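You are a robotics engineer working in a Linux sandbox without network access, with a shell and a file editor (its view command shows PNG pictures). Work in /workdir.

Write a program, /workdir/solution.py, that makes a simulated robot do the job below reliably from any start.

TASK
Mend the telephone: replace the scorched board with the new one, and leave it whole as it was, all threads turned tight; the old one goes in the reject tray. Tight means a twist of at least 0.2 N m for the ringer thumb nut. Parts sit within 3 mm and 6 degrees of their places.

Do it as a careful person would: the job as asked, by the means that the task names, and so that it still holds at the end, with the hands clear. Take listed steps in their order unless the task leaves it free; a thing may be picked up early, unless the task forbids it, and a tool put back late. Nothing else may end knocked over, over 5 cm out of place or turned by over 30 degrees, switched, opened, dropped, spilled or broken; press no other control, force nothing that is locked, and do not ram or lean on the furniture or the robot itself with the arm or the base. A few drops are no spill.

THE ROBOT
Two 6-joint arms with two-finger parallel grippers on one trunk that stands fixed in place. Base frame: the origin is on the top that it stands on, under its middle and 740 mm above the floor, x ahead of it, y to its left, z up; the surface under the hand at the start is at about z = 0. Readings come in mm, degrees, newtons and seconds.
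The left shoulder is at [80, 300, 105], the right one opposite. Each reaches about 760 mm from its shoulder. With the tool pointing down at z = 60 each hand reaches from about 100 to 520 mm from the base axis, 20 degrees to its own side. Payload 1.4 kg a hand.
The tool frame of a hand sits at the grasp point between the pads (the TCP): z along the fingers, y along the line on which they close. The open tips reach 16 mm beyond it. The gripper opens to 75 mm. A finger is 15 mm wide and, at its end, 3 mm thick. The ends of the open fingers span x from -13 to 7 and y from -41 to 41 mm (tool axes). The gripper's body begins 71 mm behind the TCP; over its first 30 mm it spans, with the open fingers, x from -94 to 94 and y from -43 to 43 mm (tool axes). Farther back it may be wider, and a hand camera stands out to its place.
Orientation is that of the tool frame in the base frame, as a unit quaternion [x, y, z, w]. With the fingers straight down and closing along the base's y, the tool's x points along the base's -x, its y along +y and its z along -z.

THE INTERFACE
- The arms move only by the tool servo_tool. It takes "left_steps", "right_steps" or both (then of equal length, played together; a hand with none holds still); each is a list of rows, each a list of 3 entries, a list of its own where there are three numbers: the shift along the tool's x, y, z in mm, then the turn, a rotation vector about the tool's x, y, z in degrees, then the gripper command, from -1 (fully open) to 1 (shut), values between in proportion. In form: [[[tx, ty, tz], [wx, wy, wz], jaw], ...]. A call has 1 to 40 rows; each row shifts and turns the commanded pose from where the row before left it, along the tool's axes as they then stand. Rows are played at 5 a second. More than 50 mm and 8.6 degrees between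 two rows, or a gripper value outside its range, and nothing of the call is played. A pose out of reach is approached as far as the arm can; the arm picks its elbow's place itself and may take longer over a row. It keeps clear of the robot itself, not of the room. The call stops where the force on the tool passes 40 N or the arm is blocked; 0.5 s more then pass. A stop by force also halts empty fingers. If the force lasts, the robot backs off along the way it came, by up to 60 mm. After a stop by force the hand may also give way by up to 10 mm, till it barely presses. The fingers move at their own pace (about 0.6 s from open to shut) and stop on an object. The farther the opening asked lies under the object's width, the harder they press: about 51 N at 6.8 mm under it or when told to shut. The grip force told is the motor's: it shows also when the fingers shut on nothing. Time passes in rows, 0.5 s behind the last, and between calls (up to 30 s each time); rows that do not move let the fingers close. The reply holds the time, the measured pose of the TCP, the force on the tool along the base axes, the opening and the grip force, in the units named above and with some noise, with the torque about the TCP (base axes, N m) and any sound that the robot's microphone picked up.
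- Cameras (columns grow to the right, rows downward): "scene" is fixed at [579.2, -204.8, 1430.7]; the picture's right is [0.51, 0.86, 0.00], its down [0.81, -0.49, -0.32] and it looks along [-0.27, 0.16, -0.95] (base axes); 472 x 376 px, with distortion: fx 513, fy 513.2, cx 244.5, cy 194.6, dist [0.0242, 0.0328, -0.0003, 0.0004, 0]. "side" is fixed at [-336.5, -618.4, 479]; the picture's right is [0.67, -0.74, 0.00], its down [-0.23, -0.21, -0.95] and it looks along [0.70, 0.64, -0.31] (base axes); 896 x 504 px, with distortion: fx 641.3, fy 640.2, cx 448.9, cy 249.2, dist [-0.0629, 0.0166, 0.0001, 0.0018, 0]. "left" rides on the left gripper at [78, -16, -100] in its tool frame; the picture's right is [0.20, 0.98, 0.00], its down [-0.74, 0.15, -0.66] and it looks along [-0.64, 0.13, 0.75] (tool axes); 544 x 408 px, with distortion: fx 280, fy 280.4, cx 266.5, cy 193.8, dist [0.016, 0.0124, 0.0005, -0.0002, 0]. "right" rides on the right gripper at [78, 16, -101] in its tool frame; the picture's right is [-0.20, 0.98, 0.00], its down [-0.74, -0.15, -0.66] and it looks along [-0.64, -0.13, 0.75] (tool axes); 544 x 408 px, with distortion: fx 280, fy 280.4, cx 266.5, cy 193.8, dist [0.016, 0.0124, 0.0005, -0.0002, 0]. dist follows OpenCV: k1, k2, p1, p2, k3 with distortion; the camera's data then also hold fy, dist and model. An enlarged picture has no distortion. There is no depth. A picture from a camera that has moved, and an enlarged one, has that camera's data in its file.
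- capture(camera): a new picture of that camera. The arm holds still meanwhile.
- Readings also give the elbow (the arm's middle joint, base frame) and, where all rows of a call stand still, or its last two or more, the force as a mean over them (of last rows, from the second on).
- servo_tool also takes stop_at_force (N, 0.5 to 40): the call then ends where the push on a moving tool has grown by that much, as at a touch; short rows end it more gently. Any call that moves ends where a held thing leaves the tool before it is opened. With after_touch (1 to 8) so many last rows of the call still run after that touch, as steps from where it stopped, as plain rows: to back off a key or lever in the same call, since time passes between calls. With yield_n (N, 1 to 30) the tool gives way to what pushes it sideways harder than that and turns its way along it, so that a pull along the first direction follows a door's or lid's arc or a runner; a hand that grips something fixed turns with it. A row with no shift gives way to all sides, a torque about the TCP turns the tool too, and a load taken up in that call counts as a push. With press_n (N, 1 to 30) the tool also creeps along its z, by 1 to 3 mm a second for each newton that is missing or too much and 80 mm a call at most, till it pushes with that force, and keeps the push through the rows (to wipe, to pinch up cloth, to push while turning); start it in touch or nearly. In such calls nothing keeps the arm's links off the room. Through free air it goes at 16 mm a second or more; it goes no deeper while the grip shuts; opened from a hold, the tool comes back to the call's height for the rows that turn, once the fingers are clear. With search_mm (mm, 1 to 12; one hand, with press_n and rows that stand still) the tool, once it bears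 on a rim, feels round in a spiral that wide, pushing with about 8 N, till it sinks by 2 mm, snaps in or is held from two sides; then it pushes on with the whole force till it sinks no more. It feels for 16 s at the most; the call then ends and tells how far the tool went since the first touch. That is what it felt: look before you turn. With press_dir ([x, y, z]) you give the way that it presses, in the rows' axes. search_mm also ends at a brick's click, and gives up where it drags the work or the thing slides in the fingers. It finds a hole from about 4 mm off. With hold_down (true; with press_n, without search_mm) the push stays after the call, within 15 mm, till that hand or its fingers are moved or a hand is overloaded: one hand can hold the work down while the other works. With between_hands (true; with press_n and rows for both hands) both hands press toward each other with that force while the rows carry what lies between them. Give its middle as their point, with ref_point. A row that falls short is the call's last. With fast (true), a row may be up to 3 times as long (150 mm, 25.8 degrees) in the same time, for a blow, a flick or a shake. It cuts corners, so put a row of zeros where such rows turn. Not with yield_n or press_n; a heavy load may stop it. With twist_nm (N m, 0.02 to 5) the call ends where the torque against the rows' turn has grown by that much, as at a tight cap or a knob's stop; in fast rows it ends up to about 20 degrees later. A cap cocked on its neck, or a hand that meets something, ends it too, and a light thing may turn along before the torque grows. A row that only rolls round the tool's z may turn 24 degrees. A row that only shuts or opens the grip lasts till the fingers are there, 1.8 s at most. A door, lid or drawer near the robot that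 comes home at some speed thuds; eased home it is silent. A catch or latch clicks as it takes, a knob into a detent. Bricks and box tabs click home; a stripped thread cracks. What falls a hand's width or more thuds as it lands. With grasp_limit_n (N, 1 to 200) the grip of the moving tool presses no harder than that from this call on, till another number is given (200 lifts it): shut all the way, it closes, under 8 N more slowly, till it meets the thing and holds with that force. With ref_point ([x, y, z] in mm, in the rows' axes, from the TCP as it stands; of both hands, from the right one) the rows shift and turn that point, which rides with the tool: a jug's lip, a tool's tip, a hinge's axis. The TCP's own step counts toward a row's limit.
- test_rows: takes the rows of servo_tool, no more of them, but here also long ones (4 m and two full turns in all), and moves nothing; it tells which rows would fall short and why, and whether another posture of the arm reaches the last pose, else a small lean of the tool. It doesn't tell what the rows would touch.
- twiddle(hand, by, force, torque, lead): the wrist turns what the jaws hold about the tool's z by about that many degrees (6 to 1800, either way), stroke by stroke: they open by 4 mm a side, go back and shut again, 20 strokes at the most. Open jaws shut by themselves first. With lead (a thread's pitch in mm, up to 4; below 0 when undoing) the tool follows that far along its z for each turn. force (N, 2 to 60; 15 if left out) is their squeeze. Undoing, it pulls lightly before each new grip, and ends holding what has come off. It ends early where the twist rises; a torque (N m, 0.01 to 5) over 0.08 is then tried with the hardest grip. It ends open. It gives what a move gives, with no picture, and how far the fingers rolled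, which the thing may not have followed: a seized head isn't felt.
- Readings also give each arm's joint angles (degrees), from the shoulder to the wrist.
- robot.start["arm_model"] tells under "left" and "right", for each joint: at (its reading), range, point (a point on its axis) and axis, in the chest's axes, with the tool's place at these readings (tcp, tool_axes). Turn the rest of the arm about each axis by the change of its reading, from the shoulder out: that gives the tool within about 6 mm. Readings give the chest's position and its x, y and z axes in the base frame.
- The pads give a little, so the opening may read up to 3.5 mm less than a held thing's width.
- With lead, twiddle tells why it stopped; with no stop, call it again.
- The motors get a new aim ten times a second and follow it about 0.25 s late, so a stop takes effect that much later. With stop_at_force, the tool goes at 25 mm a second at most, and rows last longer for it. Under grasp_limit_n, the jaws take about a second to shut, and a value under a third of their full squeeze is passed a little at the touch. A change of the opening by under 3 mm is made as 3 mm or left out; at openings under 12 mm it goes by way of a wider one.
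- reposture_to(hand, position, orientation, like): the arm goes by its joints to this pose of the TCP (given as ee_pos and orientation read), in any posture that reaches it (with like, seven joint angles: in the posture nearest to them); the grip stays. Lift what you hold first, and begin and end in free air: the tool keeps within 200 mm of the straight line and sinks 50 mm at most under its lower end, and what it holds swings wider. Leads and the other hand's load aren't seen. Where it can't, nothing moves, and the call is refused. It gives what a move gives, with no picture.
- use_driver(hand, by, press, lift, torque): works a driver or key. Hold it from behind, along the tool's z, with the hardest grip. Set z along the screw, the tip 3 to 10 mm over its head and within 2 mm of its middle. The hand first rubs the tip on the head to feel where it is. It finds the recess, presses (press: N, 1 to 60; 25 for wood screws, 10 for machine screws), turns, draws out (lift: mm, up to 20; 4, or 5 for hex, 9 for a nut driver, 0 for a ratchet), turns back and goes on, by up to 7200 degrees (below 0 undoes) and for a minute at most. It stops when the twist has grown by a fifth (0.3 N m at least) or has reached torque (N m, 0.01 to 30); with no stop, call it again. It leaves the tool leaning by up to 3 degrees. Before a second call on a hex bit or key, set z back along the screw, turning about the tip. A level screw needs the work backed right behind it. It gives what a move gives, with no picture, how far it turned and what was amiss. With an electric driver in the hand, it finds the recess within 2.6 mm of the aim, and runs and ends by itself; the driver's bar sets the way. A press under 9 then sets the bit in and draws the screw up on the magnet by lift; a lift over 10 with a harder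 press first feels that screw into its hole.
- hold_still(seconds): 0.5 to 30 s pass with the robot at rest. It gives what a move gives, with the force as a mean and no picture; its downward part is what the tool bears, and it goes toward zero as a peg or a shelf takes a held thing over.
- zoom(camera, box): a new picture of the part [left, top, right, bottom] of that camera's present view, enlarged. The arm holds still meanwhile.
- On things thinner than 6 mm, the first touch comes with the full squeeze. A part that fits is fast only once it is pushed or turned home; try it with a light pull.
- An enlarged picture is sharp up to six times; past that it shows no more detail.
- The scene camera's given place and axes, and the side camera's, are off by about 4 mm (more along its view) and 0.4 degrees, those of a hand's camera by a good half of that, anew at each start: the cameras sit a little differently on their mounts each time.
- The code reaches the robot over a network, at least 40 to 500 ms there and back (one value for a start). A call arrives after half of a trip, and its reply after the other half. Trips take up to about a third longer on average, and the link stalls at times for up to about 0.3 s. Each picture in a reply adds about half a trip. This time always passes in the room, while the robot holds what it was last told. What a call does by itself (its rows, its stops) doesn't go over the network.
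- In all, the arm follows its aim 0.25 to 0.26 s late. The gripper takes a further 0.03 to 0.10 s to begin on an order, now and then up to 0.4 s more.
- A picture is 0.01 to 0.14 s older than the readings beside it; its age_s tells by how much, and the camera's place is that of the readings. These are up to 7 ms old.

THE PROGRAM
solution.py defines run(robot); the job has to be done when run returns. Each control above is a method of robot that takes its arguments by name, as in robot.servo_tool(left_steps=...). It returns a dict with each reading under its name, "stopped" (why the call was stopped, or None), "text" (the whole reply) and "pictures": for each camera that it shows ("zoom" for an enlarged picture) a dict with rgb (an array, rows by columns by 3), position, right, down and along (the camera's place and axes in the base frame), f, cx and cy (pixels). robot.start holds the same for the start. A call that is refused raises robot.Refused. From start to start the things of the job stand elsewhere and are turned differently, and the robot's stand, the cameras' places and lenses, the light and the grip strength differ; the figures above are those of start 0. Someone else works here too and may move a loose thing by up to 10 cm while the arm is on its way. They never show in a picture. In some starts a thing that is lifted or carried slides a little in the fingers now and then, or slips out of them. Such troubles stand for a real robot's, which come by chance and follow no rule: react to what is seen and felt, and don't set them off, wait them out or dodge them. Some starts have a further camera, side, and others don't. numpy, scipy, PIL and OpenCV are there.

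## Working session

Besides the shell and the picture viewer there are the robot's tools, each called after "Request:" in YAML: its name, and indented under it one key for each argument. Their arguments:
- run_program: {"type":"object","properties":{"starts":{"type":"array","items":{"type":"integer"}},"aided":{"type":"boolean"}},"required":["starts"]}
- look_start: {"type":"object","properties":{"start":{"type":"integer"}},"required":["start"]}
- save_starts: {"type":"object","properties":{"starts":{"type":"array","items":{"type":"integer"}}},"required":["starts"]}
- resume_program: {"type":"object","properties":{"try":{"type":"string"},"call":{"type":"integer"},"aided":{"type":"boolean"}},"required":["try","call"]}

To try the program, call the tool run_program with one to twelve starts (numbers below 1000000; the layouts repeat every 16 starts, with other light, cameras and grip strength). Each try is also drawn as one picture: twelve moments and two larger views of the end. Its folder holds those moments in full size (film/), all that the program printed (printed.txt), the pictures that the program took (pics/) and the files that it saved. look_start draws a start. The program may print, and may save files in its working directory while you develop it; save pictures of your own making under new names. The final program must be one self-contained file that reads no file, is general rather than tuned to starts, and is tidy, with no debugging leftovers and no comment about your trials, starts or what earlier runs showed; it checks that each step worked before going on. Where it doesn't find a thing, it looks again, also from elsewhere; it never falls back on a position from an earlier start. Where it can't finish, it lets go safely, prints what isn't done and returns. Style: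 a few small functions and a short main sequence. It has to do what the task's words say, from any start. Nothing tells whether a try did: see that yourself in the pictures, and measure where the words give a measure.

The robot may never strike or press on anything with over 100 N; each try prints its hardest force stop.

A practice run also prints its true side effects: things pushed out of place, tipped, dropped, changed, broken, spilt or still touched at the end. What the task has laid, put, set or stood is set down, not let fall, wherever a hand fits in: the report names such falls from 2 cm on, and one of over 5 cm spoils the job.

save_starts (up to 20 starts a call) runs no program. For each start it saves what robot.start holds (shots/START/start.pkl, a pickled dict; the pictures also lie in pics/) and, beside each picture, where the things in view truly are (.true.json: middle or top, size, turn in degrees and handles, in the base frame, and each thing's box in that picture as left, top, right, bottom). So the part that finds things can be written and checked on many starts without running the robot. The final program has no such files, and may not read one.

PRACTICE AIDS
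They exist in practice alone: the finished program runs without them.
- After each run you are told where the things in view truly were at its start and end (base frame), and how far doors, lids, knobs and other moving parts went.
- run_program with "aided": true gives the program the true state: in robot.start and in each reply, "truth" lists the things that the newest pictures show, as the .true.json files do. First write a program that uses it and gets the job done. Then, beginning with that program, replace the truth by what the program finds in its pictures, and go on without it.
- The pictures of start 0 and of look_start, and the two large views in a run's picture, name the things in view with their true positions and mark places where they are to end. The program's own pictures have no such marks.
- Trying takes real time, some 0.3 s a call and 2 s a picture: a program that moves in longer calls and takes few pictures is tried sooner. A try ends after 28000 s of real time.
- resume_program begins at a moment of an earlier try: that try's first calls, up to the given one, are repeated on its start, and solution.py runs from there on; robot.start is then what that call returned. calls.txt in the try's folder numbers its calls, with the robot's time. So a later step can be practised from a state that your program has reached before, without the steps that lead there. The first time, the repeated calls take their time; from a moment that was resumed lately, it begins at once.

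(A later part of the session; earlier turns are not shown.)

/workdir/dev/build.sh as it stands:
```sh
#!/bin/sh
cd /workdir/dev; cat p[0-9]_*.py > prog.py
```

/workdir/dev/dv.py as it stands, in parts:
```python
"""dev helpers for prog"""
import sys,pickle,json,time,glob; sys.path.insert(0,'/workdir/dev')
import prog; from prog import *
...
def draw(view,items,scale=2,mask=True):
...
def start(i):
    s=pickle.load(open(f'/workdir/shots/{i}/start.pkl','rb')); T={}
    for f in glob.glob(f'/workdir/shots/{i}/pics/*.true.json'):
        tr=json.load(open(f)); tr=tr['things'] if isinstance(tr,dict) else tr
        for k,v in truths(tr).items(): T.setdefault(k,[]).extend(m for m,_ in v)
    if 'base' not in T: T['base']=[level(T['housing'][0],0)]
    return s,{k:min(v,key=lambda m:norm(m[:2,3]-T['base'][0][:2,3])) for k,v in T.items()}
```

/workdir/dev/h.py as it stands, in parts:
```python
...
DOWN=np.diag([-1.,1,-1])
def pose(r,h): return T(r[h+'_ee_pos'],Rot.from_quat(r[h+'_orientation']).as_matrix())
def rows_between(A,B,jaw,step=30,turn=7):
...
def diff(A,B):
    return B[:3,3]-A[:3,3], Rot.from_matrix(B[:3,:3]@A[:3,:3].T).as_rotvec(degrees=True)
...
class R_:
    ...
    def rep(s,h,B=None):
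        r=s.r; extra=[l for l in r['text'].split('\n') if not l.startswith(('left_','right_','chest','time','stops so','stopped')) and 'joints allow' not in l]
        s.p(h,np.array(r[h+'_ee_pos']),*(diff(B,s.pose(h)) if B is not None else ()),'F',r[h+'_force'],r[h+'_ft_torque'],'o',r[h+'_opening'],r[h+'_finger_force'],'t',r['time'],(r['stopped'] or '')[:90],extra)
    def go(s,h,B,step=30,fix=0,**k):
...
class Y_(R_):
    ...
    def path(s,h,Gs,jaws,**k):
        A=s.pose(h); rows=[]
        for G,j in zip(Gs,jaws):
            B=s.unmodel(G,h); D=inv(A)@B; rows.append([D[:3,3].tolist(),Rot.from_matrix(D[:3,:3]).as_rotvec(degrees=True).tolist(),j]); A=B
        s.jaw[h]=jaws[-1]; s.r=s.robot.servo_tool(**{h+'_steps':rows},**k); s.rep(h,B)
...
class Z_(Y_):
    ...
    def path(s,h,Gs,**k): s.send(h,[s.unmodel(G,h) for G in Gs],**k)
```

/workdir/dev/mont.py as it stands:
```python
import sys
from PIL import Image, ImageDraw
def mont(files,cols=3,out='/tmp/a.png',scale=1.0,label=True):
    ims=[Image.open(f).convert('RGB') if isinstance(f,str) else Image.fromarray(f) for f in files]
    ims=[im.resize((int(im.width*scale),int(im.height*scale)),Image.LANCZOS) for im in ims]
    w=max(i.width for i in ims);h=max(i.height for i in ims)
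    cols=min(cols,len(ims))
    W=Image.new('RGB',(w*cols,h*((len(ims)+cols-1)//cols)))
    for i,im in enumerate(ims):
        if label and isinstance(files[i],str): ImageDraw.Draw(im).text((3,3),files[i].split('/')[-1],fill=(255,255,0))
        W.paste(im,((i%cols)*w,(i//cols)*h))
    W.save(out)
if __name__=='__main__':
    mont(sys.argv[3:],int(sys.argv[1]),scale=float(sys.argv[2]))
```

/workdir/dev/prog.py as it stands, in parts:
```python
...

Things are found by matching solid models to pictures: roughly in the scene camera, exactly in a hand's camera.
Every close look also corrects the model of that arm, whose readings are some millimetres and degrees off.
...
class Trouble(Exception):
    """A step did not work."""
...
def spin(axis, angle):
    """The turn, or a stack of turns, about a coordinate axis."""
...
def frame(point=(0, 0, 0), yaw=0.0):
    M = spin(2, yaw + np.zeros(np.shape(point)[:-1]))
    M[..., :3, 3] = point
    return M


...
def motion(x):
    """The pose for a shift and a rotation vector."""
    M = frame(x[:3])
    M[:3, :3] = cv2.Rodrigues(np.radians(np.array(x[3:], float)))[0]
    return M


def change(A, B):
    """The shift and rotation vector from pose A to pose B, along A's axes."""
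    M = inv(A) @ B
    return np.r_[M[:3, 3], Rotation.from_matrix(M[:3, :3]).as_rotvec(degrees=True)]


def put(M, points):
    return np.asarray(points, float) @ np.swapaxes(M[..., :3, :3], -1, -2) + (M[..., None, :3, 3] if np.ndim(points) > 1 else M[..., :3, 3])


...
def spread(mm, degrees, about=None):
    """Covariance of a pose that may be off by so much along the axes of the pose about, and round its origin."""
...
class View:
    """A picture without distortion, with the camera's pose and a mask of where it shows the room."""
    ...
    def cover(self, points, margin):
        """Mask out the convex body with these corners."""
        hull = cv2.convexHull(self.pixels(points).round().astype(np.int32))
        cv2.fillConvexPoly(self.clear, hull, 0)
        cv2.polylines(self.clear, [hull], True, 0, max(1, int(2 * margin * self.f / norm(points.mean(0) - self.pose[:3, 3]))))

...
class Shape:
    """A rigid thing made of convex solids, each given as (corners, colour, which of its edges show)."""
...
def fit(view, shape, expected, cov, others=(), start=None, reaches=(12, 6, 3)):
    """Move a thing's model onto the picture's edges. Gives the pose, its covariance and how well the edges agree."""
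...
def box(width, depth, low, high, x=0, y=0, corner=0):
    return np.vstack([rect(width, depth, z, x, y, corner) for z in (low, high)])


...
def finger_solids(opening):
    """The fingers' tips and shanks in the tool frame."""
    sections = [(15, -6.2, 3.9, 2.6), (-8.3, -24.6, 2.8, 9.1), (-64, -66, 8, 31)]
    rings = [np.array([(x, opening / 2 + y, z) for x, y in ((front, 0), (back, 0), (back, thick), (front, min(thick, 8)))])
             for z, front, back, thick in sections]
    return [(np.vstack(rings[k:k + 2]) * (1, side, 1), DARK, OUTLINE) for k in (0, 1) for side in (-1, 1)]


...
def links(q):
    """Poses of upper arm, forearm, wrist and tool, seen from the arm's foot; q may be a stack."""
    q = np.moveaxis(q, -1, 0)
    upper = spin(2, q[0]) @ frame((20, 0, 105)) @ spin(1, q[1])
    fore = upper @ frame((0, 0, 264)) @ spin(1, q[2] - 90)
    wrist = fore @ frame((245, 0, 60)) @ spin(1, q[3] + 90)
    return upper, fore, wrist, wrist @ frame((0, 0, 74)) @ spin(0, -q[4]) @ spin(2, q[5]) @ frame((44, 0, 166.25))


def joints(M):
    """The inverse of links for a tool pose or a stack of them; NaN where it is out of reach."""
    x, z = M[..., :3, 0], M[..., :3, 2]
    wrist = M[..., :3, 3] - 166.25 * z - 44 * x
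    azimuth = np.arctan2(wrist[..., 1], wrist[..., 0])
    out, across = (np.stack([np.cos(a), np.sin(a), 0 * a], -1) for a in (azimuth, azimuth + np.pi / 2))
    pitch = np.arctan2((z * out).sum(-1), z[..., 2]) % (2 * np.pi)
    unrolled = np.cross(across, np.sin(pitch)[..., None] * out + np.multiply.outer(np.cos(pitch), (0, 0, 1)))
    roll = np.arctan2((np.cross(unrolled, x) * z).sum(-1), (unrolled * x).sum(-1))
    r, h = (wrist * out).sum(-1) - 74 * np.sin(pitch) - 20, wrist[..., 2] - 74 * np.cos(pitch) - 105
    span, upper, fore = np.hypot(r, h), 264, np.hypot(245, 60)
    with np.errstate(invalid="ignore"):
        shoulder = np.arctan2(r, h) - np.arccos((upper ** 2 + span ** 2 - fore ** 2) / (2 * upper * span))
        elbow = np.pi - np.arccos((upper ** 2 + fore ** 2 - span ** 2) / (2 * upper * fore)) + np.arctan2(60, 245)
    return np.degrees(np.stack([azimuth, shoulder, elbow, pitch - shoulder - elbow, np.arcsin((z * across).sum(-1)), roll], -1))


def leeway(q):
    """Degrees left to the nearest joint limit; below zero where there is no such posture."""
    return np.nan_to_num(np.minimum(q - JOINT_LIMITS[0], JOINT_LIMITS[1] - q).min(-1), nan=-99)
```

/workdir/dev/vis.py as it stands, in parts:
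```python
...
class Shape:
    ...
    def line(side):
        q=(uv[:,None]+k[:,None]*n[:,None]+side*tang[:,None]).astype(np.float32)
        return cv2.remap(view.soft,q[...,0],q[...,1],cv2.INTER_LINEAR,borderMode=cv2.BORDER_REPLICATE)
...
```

View /tmp/b.png

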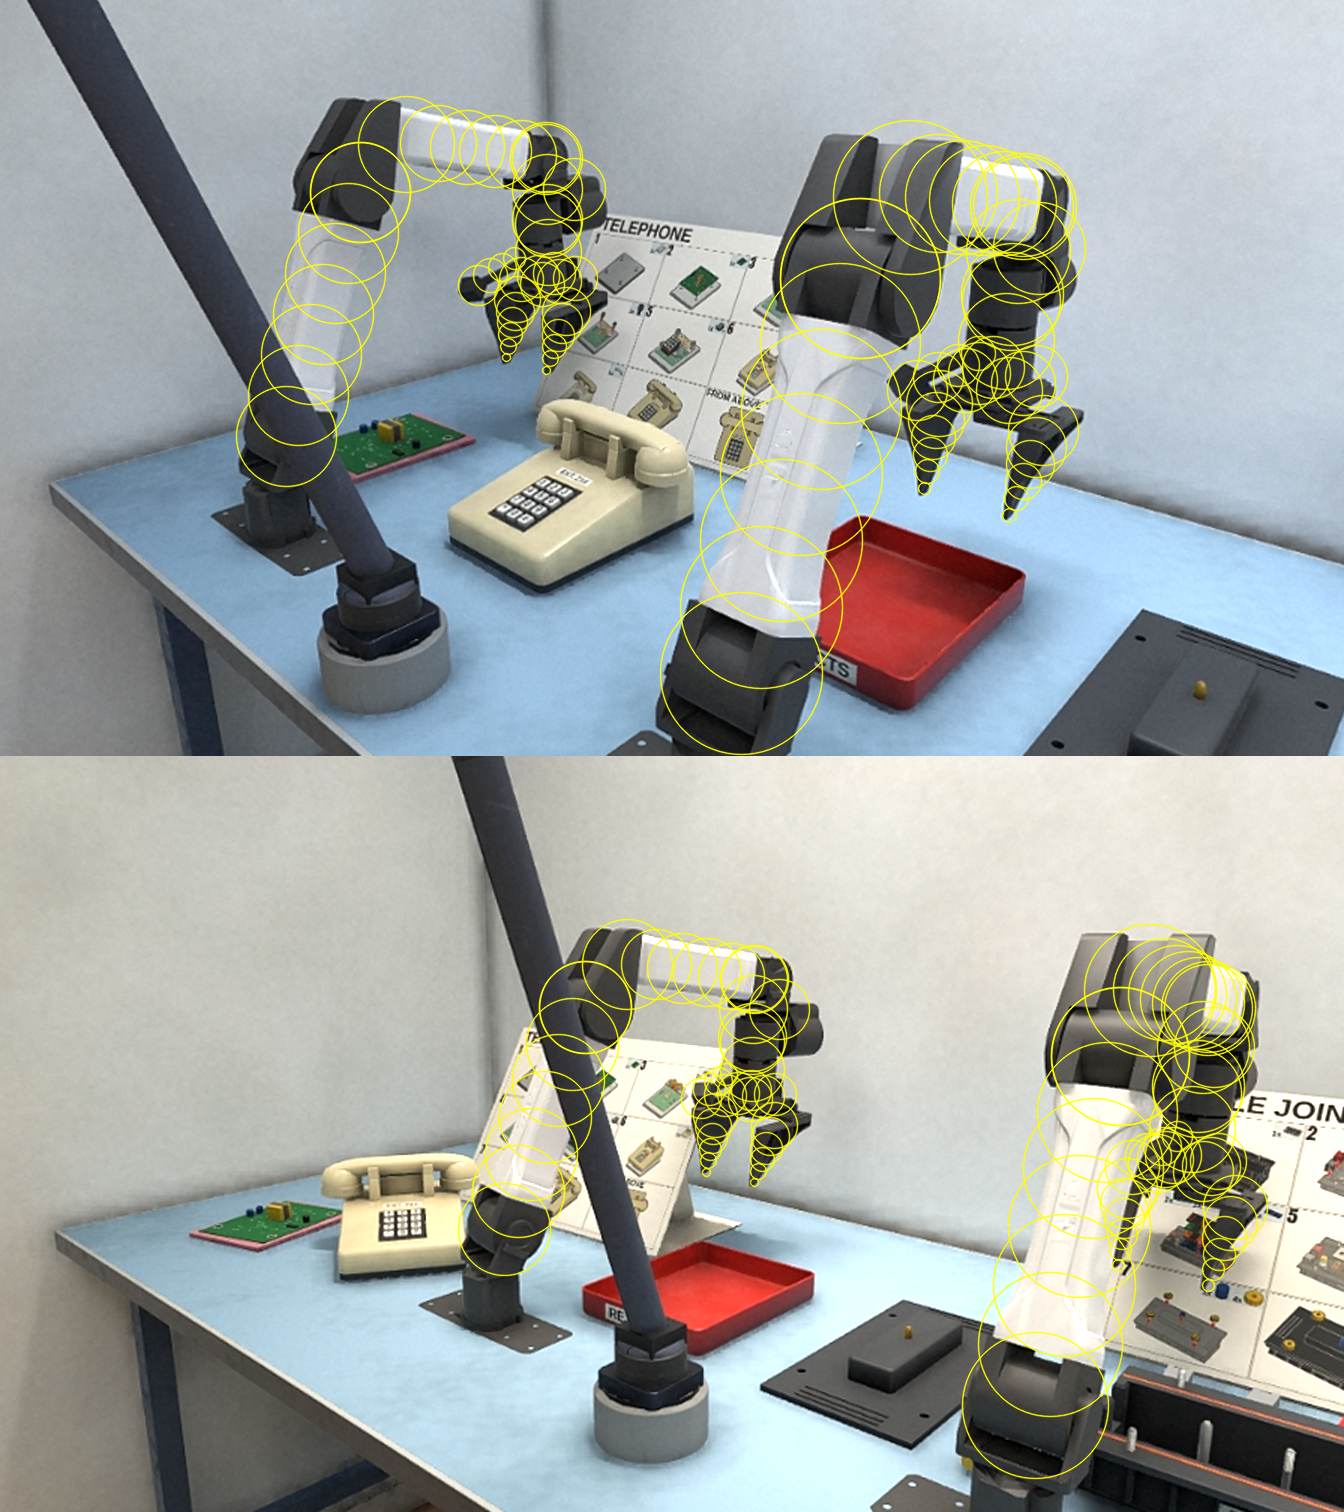

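View /tmp/a.png

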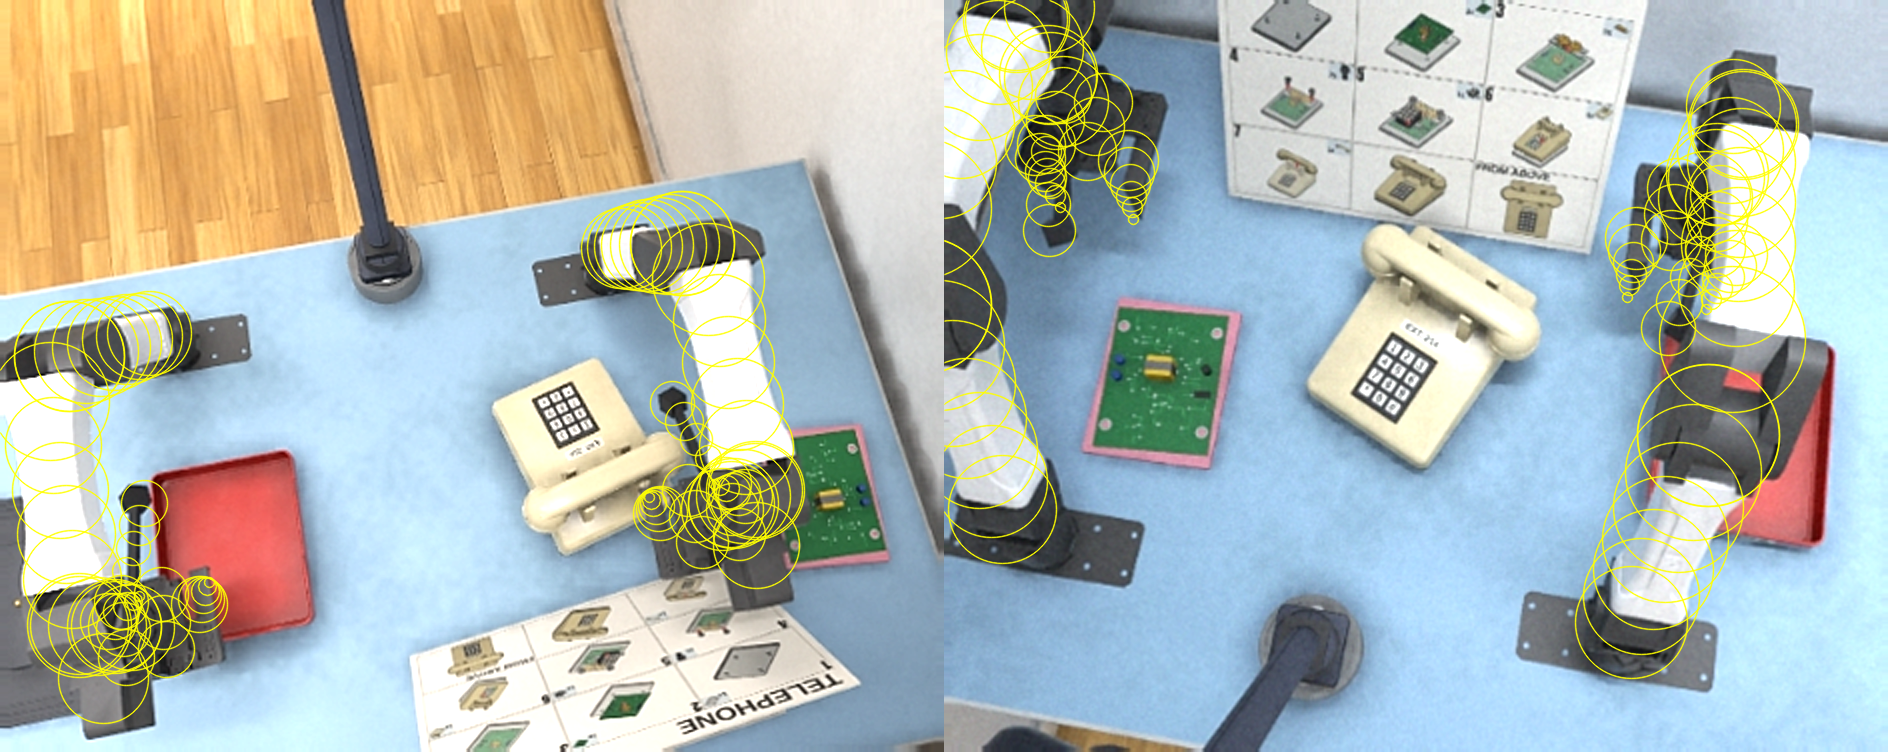

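```bash
cd /workdir; cat > /tmp/m.py <<'E'
import sys; sys.path.insert(0,'/workdir/dev')
from dv import *
ims=[]
for i in (0,7,11):
  s,T=start(i)
  for h,side in (('left',1),('right',-1)):
    M=frame(s[h+'_ee_pos']); M[:3,:3]=Rotation.from_quat(s[h+'_orientation']).as_matrix()
    v=View(s['pictures'][h]); mount=inv(M)@v.pose; print(i,h,mount[:3,3],mount[:3,:3].T.round(3).tolist(),v.f,v.rgb.shape)
    mount[:3,3]=(77.4,-16.3*side,-100.4); v.pose=mount
    F=Shape(finger_solids(75)); t=time.time()
    M2,C,q=fit(v,F,np.eye(4),spread(1.5,0.25,mount),reaches=(6,3,3)); print('  ',change(np.eye(4),M2),q,np.sqrt(np.diag(C)),time.time()-t)
    ims.append(draw(v,[(F,M2)],1.15))
mont(ims,3)
E
python3 /tmp/m.py
```

```text
0 left [  79.52  -16.7  -100.42] [[0.203, 0.979, 0.001], [-0.738, 0.154, -0.657], [-0.643, 0.132, 0.754]] 280.0 (408, 544, 3)
   [-0.11  1.1  -0.85 -0.16 -0.04  0.02] 0.23131408038325865 [0.32 0.17 0.21 0.19 0.22 0.22] 0.01247859001159668
0 right [  77.68   16.26 -100.62] [[-0.203, 0.979, 0.002], [-0.739, -0.152, -0.657], [-0.643, -0.135, 0.754]] 280.0 (408, 544, 3)
   [-2.23 -0.88  0.32  0.09 -0.05 -0.02] 0.21712005797241352 [0.31 0.18 0.24 0.19 0.22 0.22] 0.01169133186340332
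7 left [  77.11  -16.8  -100.42] [[0.202, 0.979, -0.002], [-0.738, 0.151, -0.658], [-0.644, 0.134, 0.753]] 280.0 (408, 544, 3)
   [-1.52 -0.65  0.26  0.03 -0.03  0.05] 0.22049222381417657 [0.32 0.17 0.26 0.19 0.22 0.22] 0.011552572250366211
7 right [  78.45   16.71 -100.64] [[-0.204, 0.979, -0.001], [-0.737, -0.154, -0.658], [-0.645, -0.134, 0.753]] 280.0 (408, 544, 3)
   [-1.05  0.92 -0.4  -0.11 -0.    0.01] 0.23369398321324625 [0.29 0.17 0.24 0.18 0.21 0.21] 0.011068582534790039
11 left [  77.35  -15.75 -100.43] [[0.202, 0.979, -0.003], [-0.739, 0.15, -0.657], [-0.643, 0.135, 0.754]] 280.0 (408, 544, 3)
   [ 2.54  0.51 -1.66 -0.06  0.   -0.  ] 0.170415697477492 [0.3  0.23 0.3  0.19 0.21 0.22] 0.010533571243286133
11 right [  78.44   16.34 -100.98] [[-0.204, 0.979, -0.0], [-0.739, -0.154, -0.656], [-0.642, -0.133, 0.755]] 280.0 (408, 544, 3)
   [ 0.64 -0.69 -0.73  0.02 -0.03  0.03] 0.13171068500387123 [0.38 0.21 0.27 0.18 0.21 0.22] 0.011038541793823242
```

View /tmp/a.png

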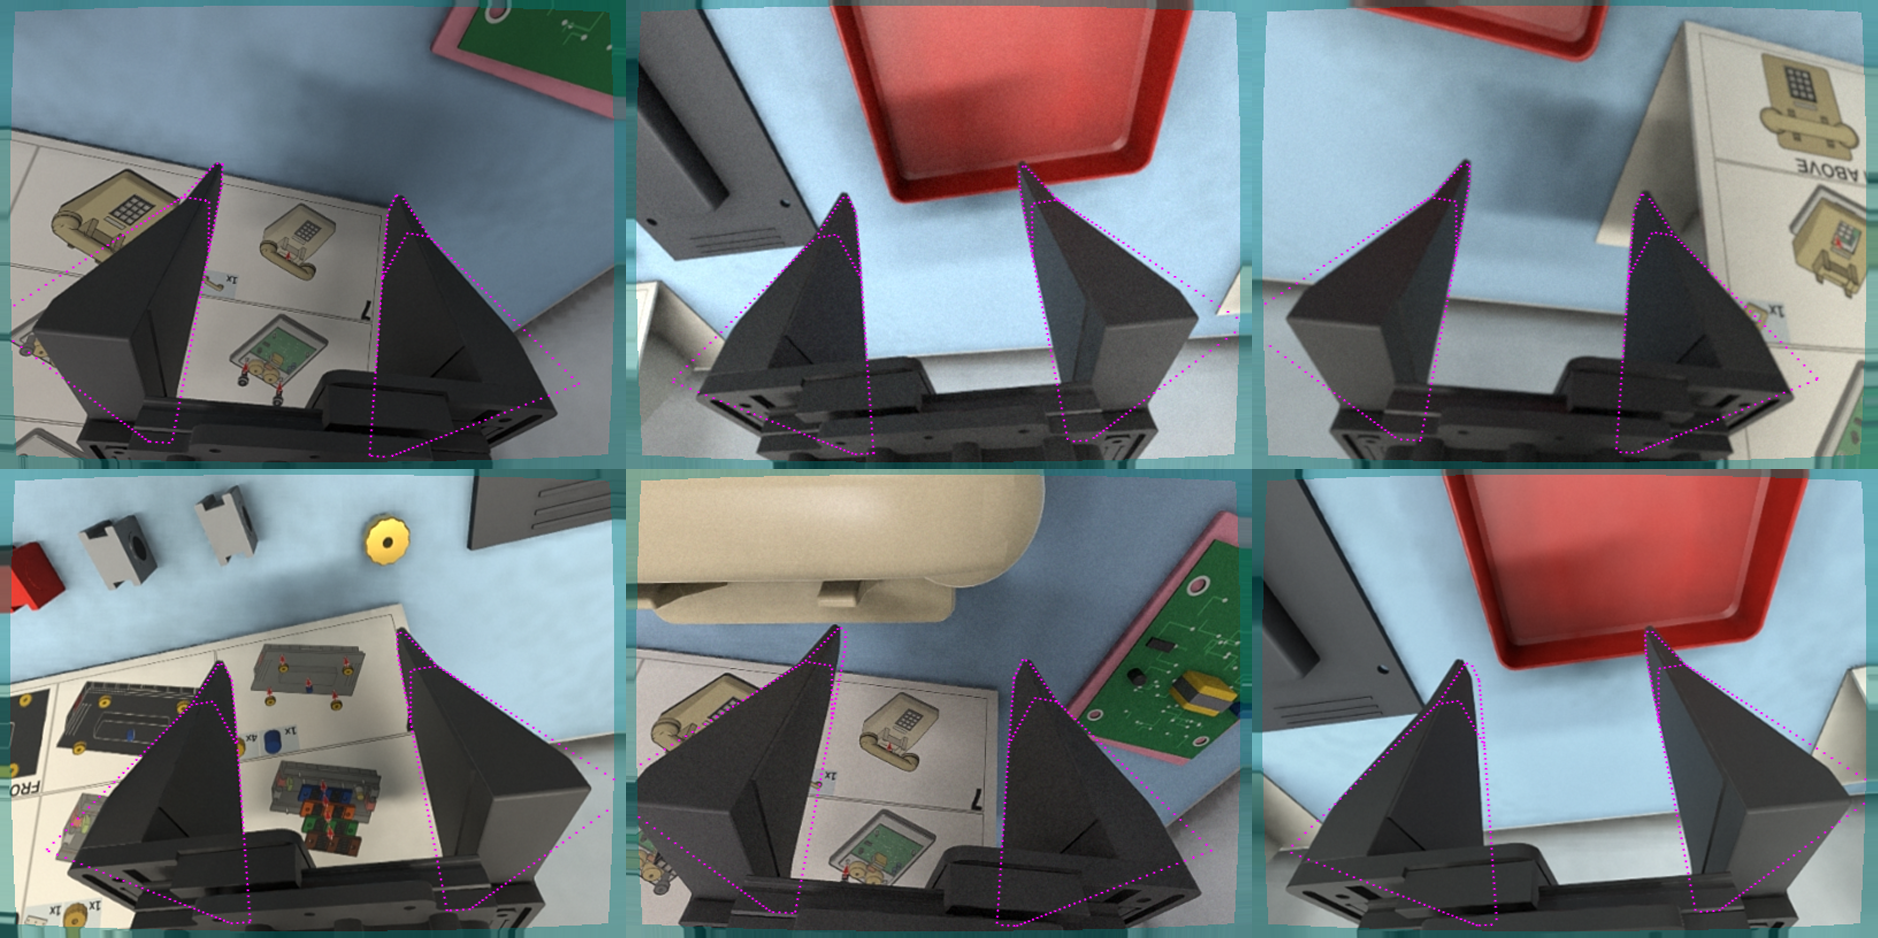

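```bash
cd /workdir; cat > /tmp/m.py <<'E'
import sys; sys.path.insert(0,'/workdir/dev')
from dv import *
ims=[]; X=[]
for i in range(16):
  s,T=start(i)
  for h,side in (('left',1),('right',-1)):
    M=frame(s[h+'_ee_pos']); M[:3,:3]=Rotation.from_quat(s[h+'_orientation']).as_matrix()
    v=View(s['pictures'][h]); mount=inv(M)@v.pose
    mount[:3,3]=(77.4,-16.3*side,-100.4); v.pose=mount
    v.cover(box(70,160,-90,-56,-55),2)
    F=Shape(finger_solids(75)[:2]); sh=[(Shape(finger_solids(75)[2:]),np.eye(4))]
    M2,C,q=fit(v,F,np.eye(4),spread(1.5,0.25,mount),sh,reaches=(12,8,4,3)); print(i,h,change(np.eye(4),M2),round(q,2),np.sqrt(np.diag(C))[:3]); X.append(change(np.eye(4),M2))
    if i in (0,7,11): ims.append(draw(v,[(F,M2)],2)[200:700,250:850])
print(np.mean(X,0),np.std(X,0))
mont(ims,3)
E
python3 /tmp/m.py
```

```text
0 left [-0.15  1.2  -0.49 -0.07 -0.01 -0.04] 0.62 [0.38 0.2  0.73]
0 right [-1.15 -1.07  1.8   0.04  0.03  0.  ] 0.62 [0.41 0.21 0.71]
1 left [ 5.32  3.32 -1.08 -0.16  0.19 -0.21] 0.51 [0.41 0.2  0.76]
1 right [ 0.52  1.3   1.22 -0.09  0.08 -0.03] 0.57 [0.39 0.23 0.76]
2 left [ 4.04  1.68 -1.52 -0.07  0.13 -0.15] 0.52 [0.37 0.2  0.76]
2 right [ 1.37 -0.47  2.26  0.    0.15  0.02] 0.59 [0.38 0.2  0.72]
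3 left [ 0.56 -0.91 -0.24  0.05  0.03  0.02] 0.63 [0.37 0.2  0.7 ]
3 right [ 4.94 -0.04  0.26 -0.02  0.23  0.07] 0.56 [0.37 0.2  0.7 ]
4 left [ 0.45 -1.76 -0.14  0.1   0.02  0.05] 0.49 [0.43 0.23 0.8 ]
4 right [ 0.59  1.48  1.84 -0.1   0.11 -0.05] 0.52 [0.4  0.24 0.81]
5 left [ 1.17 -0.08  0.62 -0.    0.09  0.  ] 0.6 [0.4  0.2  0.71]
5 right [-0.96  0.7   0.88 -0.03  0.01 -0.06] 0.63 [0.38 0.21 0.73]
6 left [-1.03 -2.02  0.87  0.13  0.    0.08] 0.61 [0.39 0.21 0.73]
6 right [ 1.49 -0.39  1.09 -0.    0.12  0.03] 0.62 [0.38 0.2  0.73]
7 left [-0.59 -0.58  1.43  0.05  0.04  0.02] 0.64 [0.4 0.2 0.7]
7 right [ 0.25  0.93  0.4  -0.05  0.04 -0.05] 0.66 [0.37 0.2  0.69]
8 left [ 1.98  1.28 -0.19 -0.06  0.09 -0.08] 0.58 [0.38 0.2  0.72]
8 right [ 0.54  0.43 -1.01 -0.02  0.    0.  ] 0.66 [0.36 0.2  0.71]
9 left [ 1.07  1.61 -0.38 -0.06  0.04 -0.1 ] 0.64 [0.38 0.2  0.7 ]
9 right [ 2.65 -0.05  0.21  0.01  0.14  0.02] 0.64 [0.36 0.19 0.69]
10 left [ 1.89 -2.22 -0.11  0.11  0.1   0.06] 0.6 [0.37 0.2  0.71]
10 right [ 1.87  1.29  1.62 -0.09  0.15 -0.02] 0.64 [0.36 0.2  0.7 ]
11 left [ 4.22 -0.83 -2.34  0.07  0.1  -0.08] 0.38 [0.38 0.24 0.88]
11 right [ 4.45 -1.63 -2.55  0.09  0.11  0.14] 0.47 [0.37 0.22 0.76]
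12 left [-1.09  0.64  1.03 -0.07 -0.    0.04] 0.35 [0.5  0.26 1.24]
12 right [ 0.81  0.79  1.99 -0.05  0.12 -0.04] 0.61 [0.38 0.2  0.73]
13 left [ 2.01 -0.91  0.6   0.06  0.12  0.02] 0.6 [0.38 0.2  0.7 ]
13 right [ 0.84 -0.08  2.13 -0.02  0.13  0.  ] 0.62 [0.37 0.2  0.72]
14 left [ 0.01 -0.28  1.21  0.03  0.06  0.01] 0.64 [0.38 0.19 0.71]
14 right [-1.61 -0.39  0.02  0.03 -0.05 -0.02] 0.68 [0.37 0.2  0.68]
15 left [ 0.98 -0.22  0.21  0.02  0.06 -0.  ] 0.6 [0.37 0.2  0.72]
15 right [ 0.49 -0.64 -0.54  0.04  0.01  0.03] 0.61 [0.39 0.2  0.73]
[ 1.18  0.07  0.35 -0.    0.08 -0.01] [1.78 1.21 1.2  0.07 0.06 0.07]
```

View /tmp/a.png

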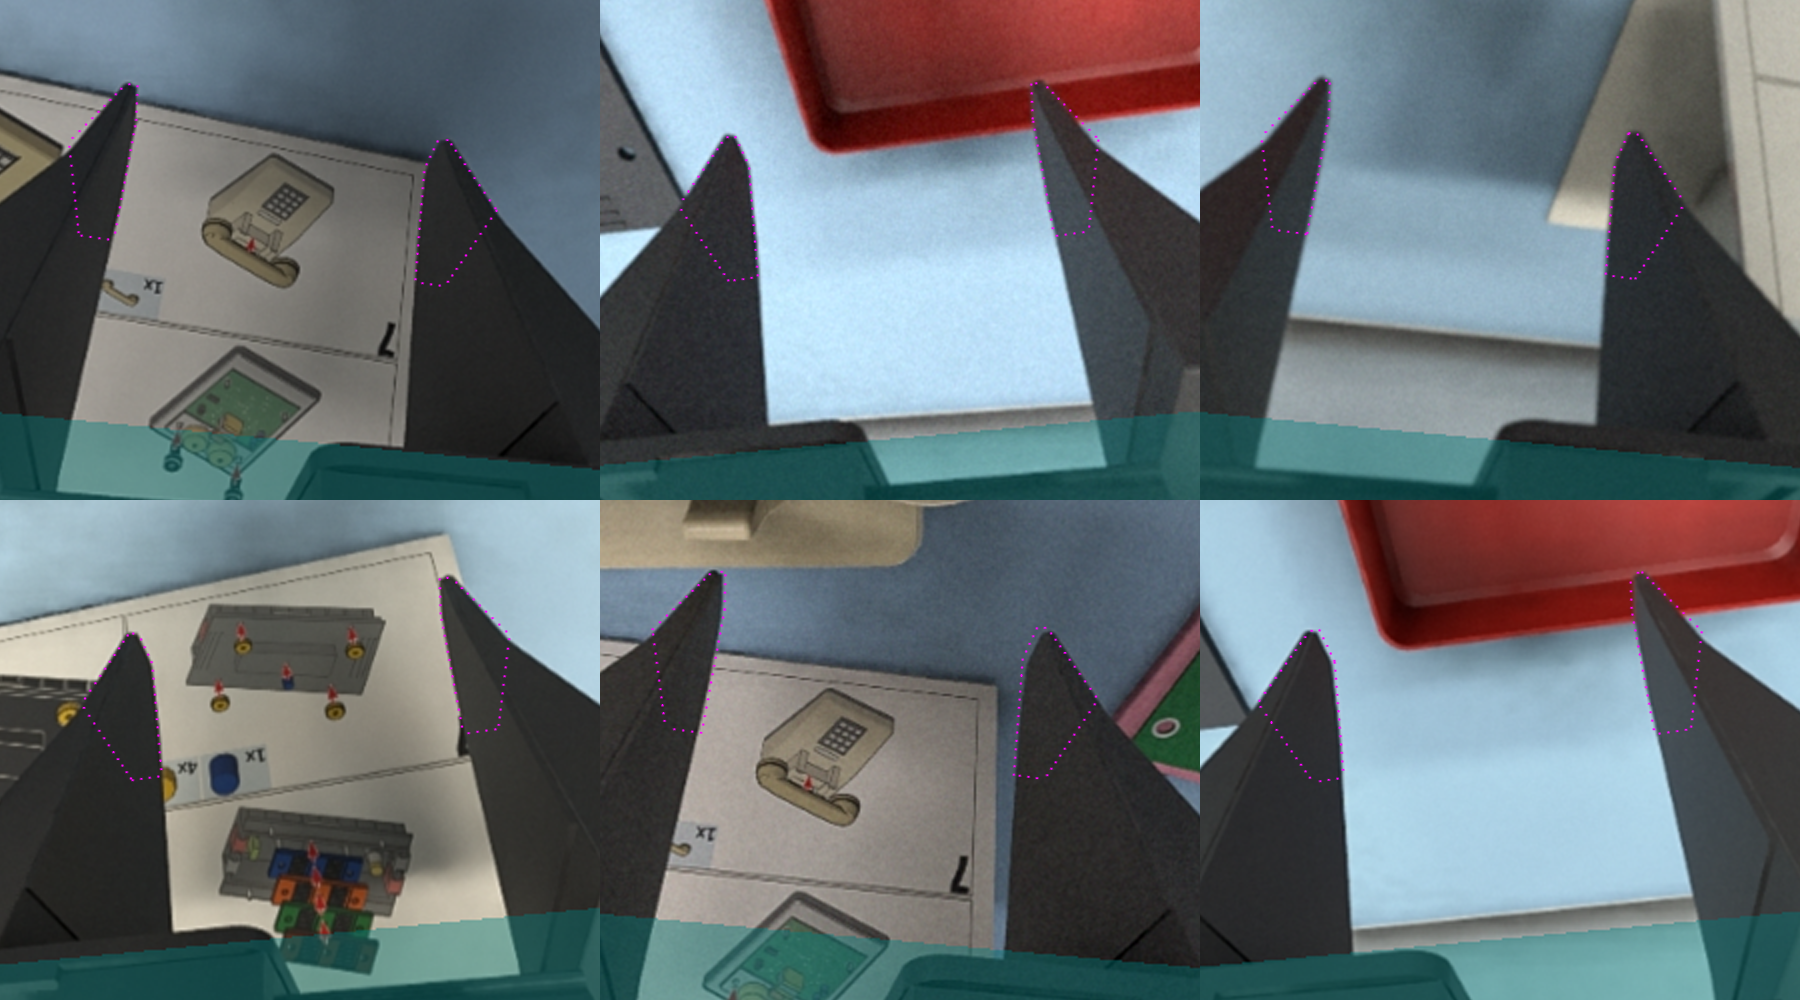

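```bash
cd /workdir/dev; cat > p3_arm.py <<'E'
# ---------------------------------------------------------------- the arms
# Joints: azimuth, shoulder, elbow, wrist pitch, wrist swing, roll.

JOINT_LIMITS = np.array([[-140, -70, 10, -88, -75, -118], [140, 100, 170, 88, 75, 118]])
FRICTION = np.array([0.12, 0.38, 0.08, 0.33, 0.25, 0.12])
# How far the readings may be off: at the joints, at the tool, at the foot; last, the place of the thing looked at.
DOUBT = np.r_[np.full(6, 2.0), 2, 2, 2, 0.7, 0.7, 0.7, 6, 6, 4, 1, 1, 1.5, 10, 10, 4]
WIDEST = 75


def links(q):
    """Poses of upper arm, forearm, wrist and tool, seen from the arm's foot; q may be a stack."""
    q = np.moveaxis(q, -1, 0)
    upper = spin(2, q[0]) @ frame((20, 0, 105)) @ spin(1, q[1])
    fore = upper @ frame((0, 0, 264)) @ spin(1, q[2] - 90)
    wrist = fore @ frame((245, 0, 60)) @ spin(1, q[3] + 90)
    return upper, fore, wrist, wrist @ frame((0, 0, 74)) @ spin(0, -q[4]) @ spin(2, q[5]) @ frame((44, 0, 166.25))


def joints(M):
    """The inverse of links for a tool pose or a stack of them; NaN where it is out of reach."""
    x, z = M[..., :3, 0], M[..., :3, 2]
    wrist = M[..., :3, 3] - 166.25 * z - 44 * x
    azimuth = np.arctan2(wrist[..., 1], wrist[..., 0])
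    out, across = (np.stack([np.cos(a), np.sin(a), 0 * a], -1) for a in (azimuth, azimuth + np.pi / 2))
    pitch = np.arctan2((z * out).sum(-1), z[..., 2]) % (2 * np.pi)
    unrolled = np.cross(across, np.sin(pitch)[..., None] * out + np.multiply.outer(np.cos(pitch), (0, 0, 1)))
    roll = np.arctan2((np.cross(unrolled, x) * z).sum(-1), (unrolled * x).sum(-1))
    r, h = (wrist * out).sum(-1) - 74 * np.sin(pitch) - 20, wrist[..., 2] - 74 * np.cos(pitch) - 105
    span, upper, fore = np.hypot(r, h), 264, np.hypot(245, 60)
    with np.errstate(invalid="ignore"):
        shoulder = np.arctan2(r, h) - np.arccos((upper ** 2 + span ** 2 - fore ** 2) / (2 * upper * span))
        elbow = np.pi - np.arccos((upper ** 2 + fore ** 2 - span ** 2) / (2 * upper * fore)) + np.arctan2(60, 245)
    return np.degrees(np.stack([azimuth, shoulder, elbow, pitch - shoulder - elbow, np.arcsin((z * across).sum(-1)), roll], -1))


def leeway(q):
    """Degrees left to the nearest joint limit; below zero where there is no such posture."""
    return np.nan_to_num(np.minimum(q - JOINT_LIMITS[0], JOINT_LIMITS[1] - q).min(-1), nan=-99)


def finely(path, step):
    """A path through postures, filled in so that no joint moves by more than step at once."""
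    legs = [np.linspace(a, b, int(abs(b - a).max() / step) + 2)[1:] for a, b in zip(path, path[1:])]
    return np.vstack([path[0]] + legs)


def paced(path, pace):
    """Postures along a path, one for each row, starting and ending gently; pace is the longest shift in a row."""
    path = finely(path, 2)
    M = links(path)[-1]
    turn = np.degrees(np.arccos(np.clip(((M[1:, :3, :3] * M[:-1, :3, :3]).sum((1, 2)) - 1) / 2, -1, 1)))
    rows = np.r_[0, np.cumsum(np.hypot(norm(np.diff(M[:, :3, 3], axis=0), axis=1) / pace, turn / min(pace / 2, 7.5)))]
    t = np.arange(1, np.ceil(rows[-1]) + 5)
    done = np.cumsum(np.minimum(np.minimum(t / 2, t[::-1] / 5), 1))
    return np.transpose([np.interp(done / done[-1] * rows[-1], rows, joint) for joint in path.T])


class Arm:
    """One arm with its hand and camera. Postures are as the motors read them; poses are as the camera finds them."""

    def __init__(self, robot, side):
        self.robot, self.side, self.sign = robot, side, 1 if side == "left" else -1
        self.foot = frame((60, 300 * self.sign, 0))
        self.errors, self.doubt, self.mark, self.trained = np.zeros(21), np.diag(DOUBT ** 2), None, False
        self.lead, self.droop = np.zeros(6), np.zeros(6)
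        self.jaws, self.held, self.in_hand = WIDEST, None, None
        self.aim = self.note(robot.start)
        self.goal = self.q
        self.mount = frame((77.5, -16.3 * self.sign, -100.5))
        self.mount[:3, :3] = self.aim[:3, :3].T @ View(robot.start["pictures"][side]).pose[:3, :3]

    def note(self, reply):
        read = frame(reply[self.side + "_ee_pos"])
        read[:3, :3] = Rotation.from_quat(reply[self.side + "_orientation"]).as_matrix()
        self.q = joints(inv(self.foot) @ read)
        self.opening, self.force, self.torque = (np.array(reply[f"{self.side}_{key}"]) for key in ("opening", "force", "ft_torque"))
        return read

    def pose(self, q=None, errors=None):
        q, e = self.q if q is None else q, self.errors if errors is None else errors
        return self.foot @ motion(e[12:18]) @ links(q + e[:6])[-1] @ motion(e[6:12])

    def posture(self, M):
        return joints(inv(self.foot @ motion(self.errors[12:18])) @ M @ inv(motion(self.errors[6:12]))) - self.errors[:6]

    def balls(self, q):
        """Balls (x, y, z, radius) that cover the moving links, the hand last, for a posture or a stack of them."""
        def chain(first, last, count):
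            return np.linspace(first, last, count)

        half = self.jaws / 2
        hand = [chain((-44, 0, -160, 42), (-44, 0, -125, 42), 2), chain((10, 0, -125, 14), (78, -16 * self.sign, -105, 24), 4)]
        for s in (-1, 1):
            hand += [chain((-70, s * 20, -92, 28), (-15, s * 20, -92, 28), 3), [(-72, s * (half + 10), -66, 24)],
                     chain((-1, s * (half + 2), 11, 6), (-27, s * (half + 8), -58, 28), 6)]
        parts = [chain((0, 0, 130, 48), (0, 0, 264, 56), 3), np.vstack([chain((0, 0, 55, 60), (245, 0, 60, 44), 6)]),
                 np.vstack([chain((0, 0, 0, 46), (0, 0, 74, 46), 2), [(-62, 0, 70, 44)]]), np.vstack(hand)]
        poses = [self.foot @ motion(self.errors[12:18]) @ M for M in links(q + self.errors[:6])]
        return np.concatenate([np.concatenate([put(M, B[:, :3]), B[:, 3:] + np.zeros(M.shape[:-2] + (1, 1))], -1) for M, B in zip(poses, parts)], -2)

    def play(self, postures, free, **limits):
        """Send one row for each posture, aiming past it by the joints' friction and droop. Gives why the arm stopped, if it did."""
        for first in range(0, len(postures), 40):
            rows = []
            for q in postures[first:first + 40]:
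                self.lead = np.where(abs(q - self.goal) > 0.01, np.sign(q - self.goal) * FRICTION, self.lead)
                aim = self.foot @ links(q + self.lead + self.droop)[-1]
                row = change(self.aim, aim)
                row /= max(1, norm(row[:3]) / 49, norm(row[3:]) / 8.5)
                rows.append([row[:3].tolist(), row[3:].tolist(), float(1 - 2 * self.jaws / WIDEST)])
                self.aim, self.goal = self.aim @ motion(row), q
            reply = self.robot.servo_tool(**{self.side + "_steps": rows}, **limits)
            read = self.note(reply)
            if reply["stopped"]:
                self.aim, self.goal, self.lead, self.droop = read, self.q, np.zeros(6), np.zeros(6)
                return reply["stopped"]
        if free:
            self.droop, self.goal = self.droop + self.goal - self.q, self.q

    def follow(self, path, pace=35, free=True):
        """Move through postures. In a free move the hand touches nothing, so what it falls short by is droop."""
        path = np.vstack([self.goal, path])
        if leeway(path[1:]).min() < 0:
            raise Trouble("the way is out of reach")
        stopped = self.play(paced(path, pace), free)
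        if stopped:
            raise Trouble(f"the {self.side} arm was stopped: {stopped}")

    def glide(self, M, pace=15, free=True):
        """Move the tool along a straight line."""
        start = self.pose(self.goal)
        way = change(start, M)
        self.follow(self.posture(np.array([start @ motion(way * t) for t in np.linspace(0, 1, 9)[1:]])), pace, free)

    def settle(self, M, mm=0.4):
        """Glide to a pose and take out what the joints fall short by."""
        self.glide(M)
        for _ in range(4):
            miss = change(self.pose(), M)
            if norm(miss[:3]) < mm and norm(miss[3:]) < mm:
                return
            wanted = self.posture(M)
            self.play([np.where(abs(wanted - self.q) > 0.04, wanted, self.q)], True)

    def relax(self):
        """Stop pushing and bearing, without moving."""
        self.goal, self.lead, self.droop = self.q, np.zeros(6), np.zeros(6)
        self.play([self.q] * 2, False)

    def open_to(self, width):
        self.jaws = width
        self.play([self.goal], False)

    def view(self):
        """A new picture of the hand's camera, with the hand itself masked out."""
        M = self.pose()
        view = View(self.robot.capture(camera=self.side)["pictures"][self.side], M @ self.mount)
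        view.cover(put(M, box(70, 160, -90, -56, -55)), 2)
        return view

    def fingers(self):
        return Shape(finger_solids(self.opening)), self.pose()

    def find_fingers(self):
        """Correct the camera's place on the hand by where it sees the fingertips."""
        view, M, solids = self.view(), self.pose(), finger_solids(self.opening)
        found, _, quality = fit(view, Shape(solids[:2]), M, spread(1.5, 0.25, self.mount), [(Shape(solids[2:]), M)], reaches=(12, 8, 4, 3))
        if quality > 0.25:
            self.mount = inv(found) @ view.pose

    def expect(self, name, M):
        """How uncertain it is where a thing at rest appears: the covariance, and how the thing's look depends on the errors."""
        if self.mark is None or self.mark[0] != name:
            self.mark, self.errors[18:] = (name, M), 0
            self.doubt[18:], self.doubt[:, 18:] = 0, 0
            self.doubt[18:, 18:] = np.diag(DOUBT[18:] ** 2)
        self.doubt += np.diag((DOUBT / 100) ** 2)

        def thing(e):
            return self.mark[1] @ frame((e[18], e[19], 0), e[20])

        def seen(e):
            return inv(self.pose(errors=e)) @ thing(e)

        here, expected = seen(self.errors), thing(self.errors)
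        J = np.transpose([change(here, seen(self.errors + step)) for step in np.eye(21) * 0.01]) / 0.01
        return expected, J @ self.doubt @ J.T + spread(0.4, 0.15, inv(here)) + spread(0.2, 0.15), J

    def learn(self, expected, cov, J, found, found_cov):
        """Correct the errors by a look at a thing. Gives the thing's pose as the corrected arm has it."""
        seen, gain = inv(self.pose()) @ found, self.doubt @ J.T @ inv(cov)
        self.errors = self.errors + gain @ change(expected, found)
        self.doubt = self.doubt - gain @ (cov - found_cov) @ gain.T
        return self.pose() @ seen


E
./build.sh; cd ..; cat > solution.py <<'E'
import sys,pickle; sys.path.insert(0,'/workdir/dev')
from prog import *
def run(robot):
    arms=[Arm(robot,s) for s in ('left','right')]; out={'scene':[], 'fingers':[]}
    def snap(): out['scene'].append((robot.capture(camera='scene')['pictures']['scene'],[a.balls(a.q) for a in arms]))
    out['scene'].append((robot.start['pictures']['scene'],[a.balls(a.q) for a in arms]))
    f=open('log.txt','w')
    for a in arms:
        a.home=np.array([a.q[0],-10,100,80,0,0]); a.follow([a.q+(0,-12,0,0,0,0),a.home]); print(a.q-a.home,a.droop,file=f)
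    snap()
    for a in arms:
        a.follow([a.home-(35*a.sign,0,0,0,0,0)]); print(a.q-a.home,a.droop,file=f)
    snap()
    for a in arms:
        for w in (75,60,40,20):
            a.open_to(w); v=a.view(); out['fingers'].append((a.side,w,a.opening,v,a.pose(),a.mount))
    pickle.dump(out,open('survey.pkl','wb'))
E
```

```text
(no output)
```

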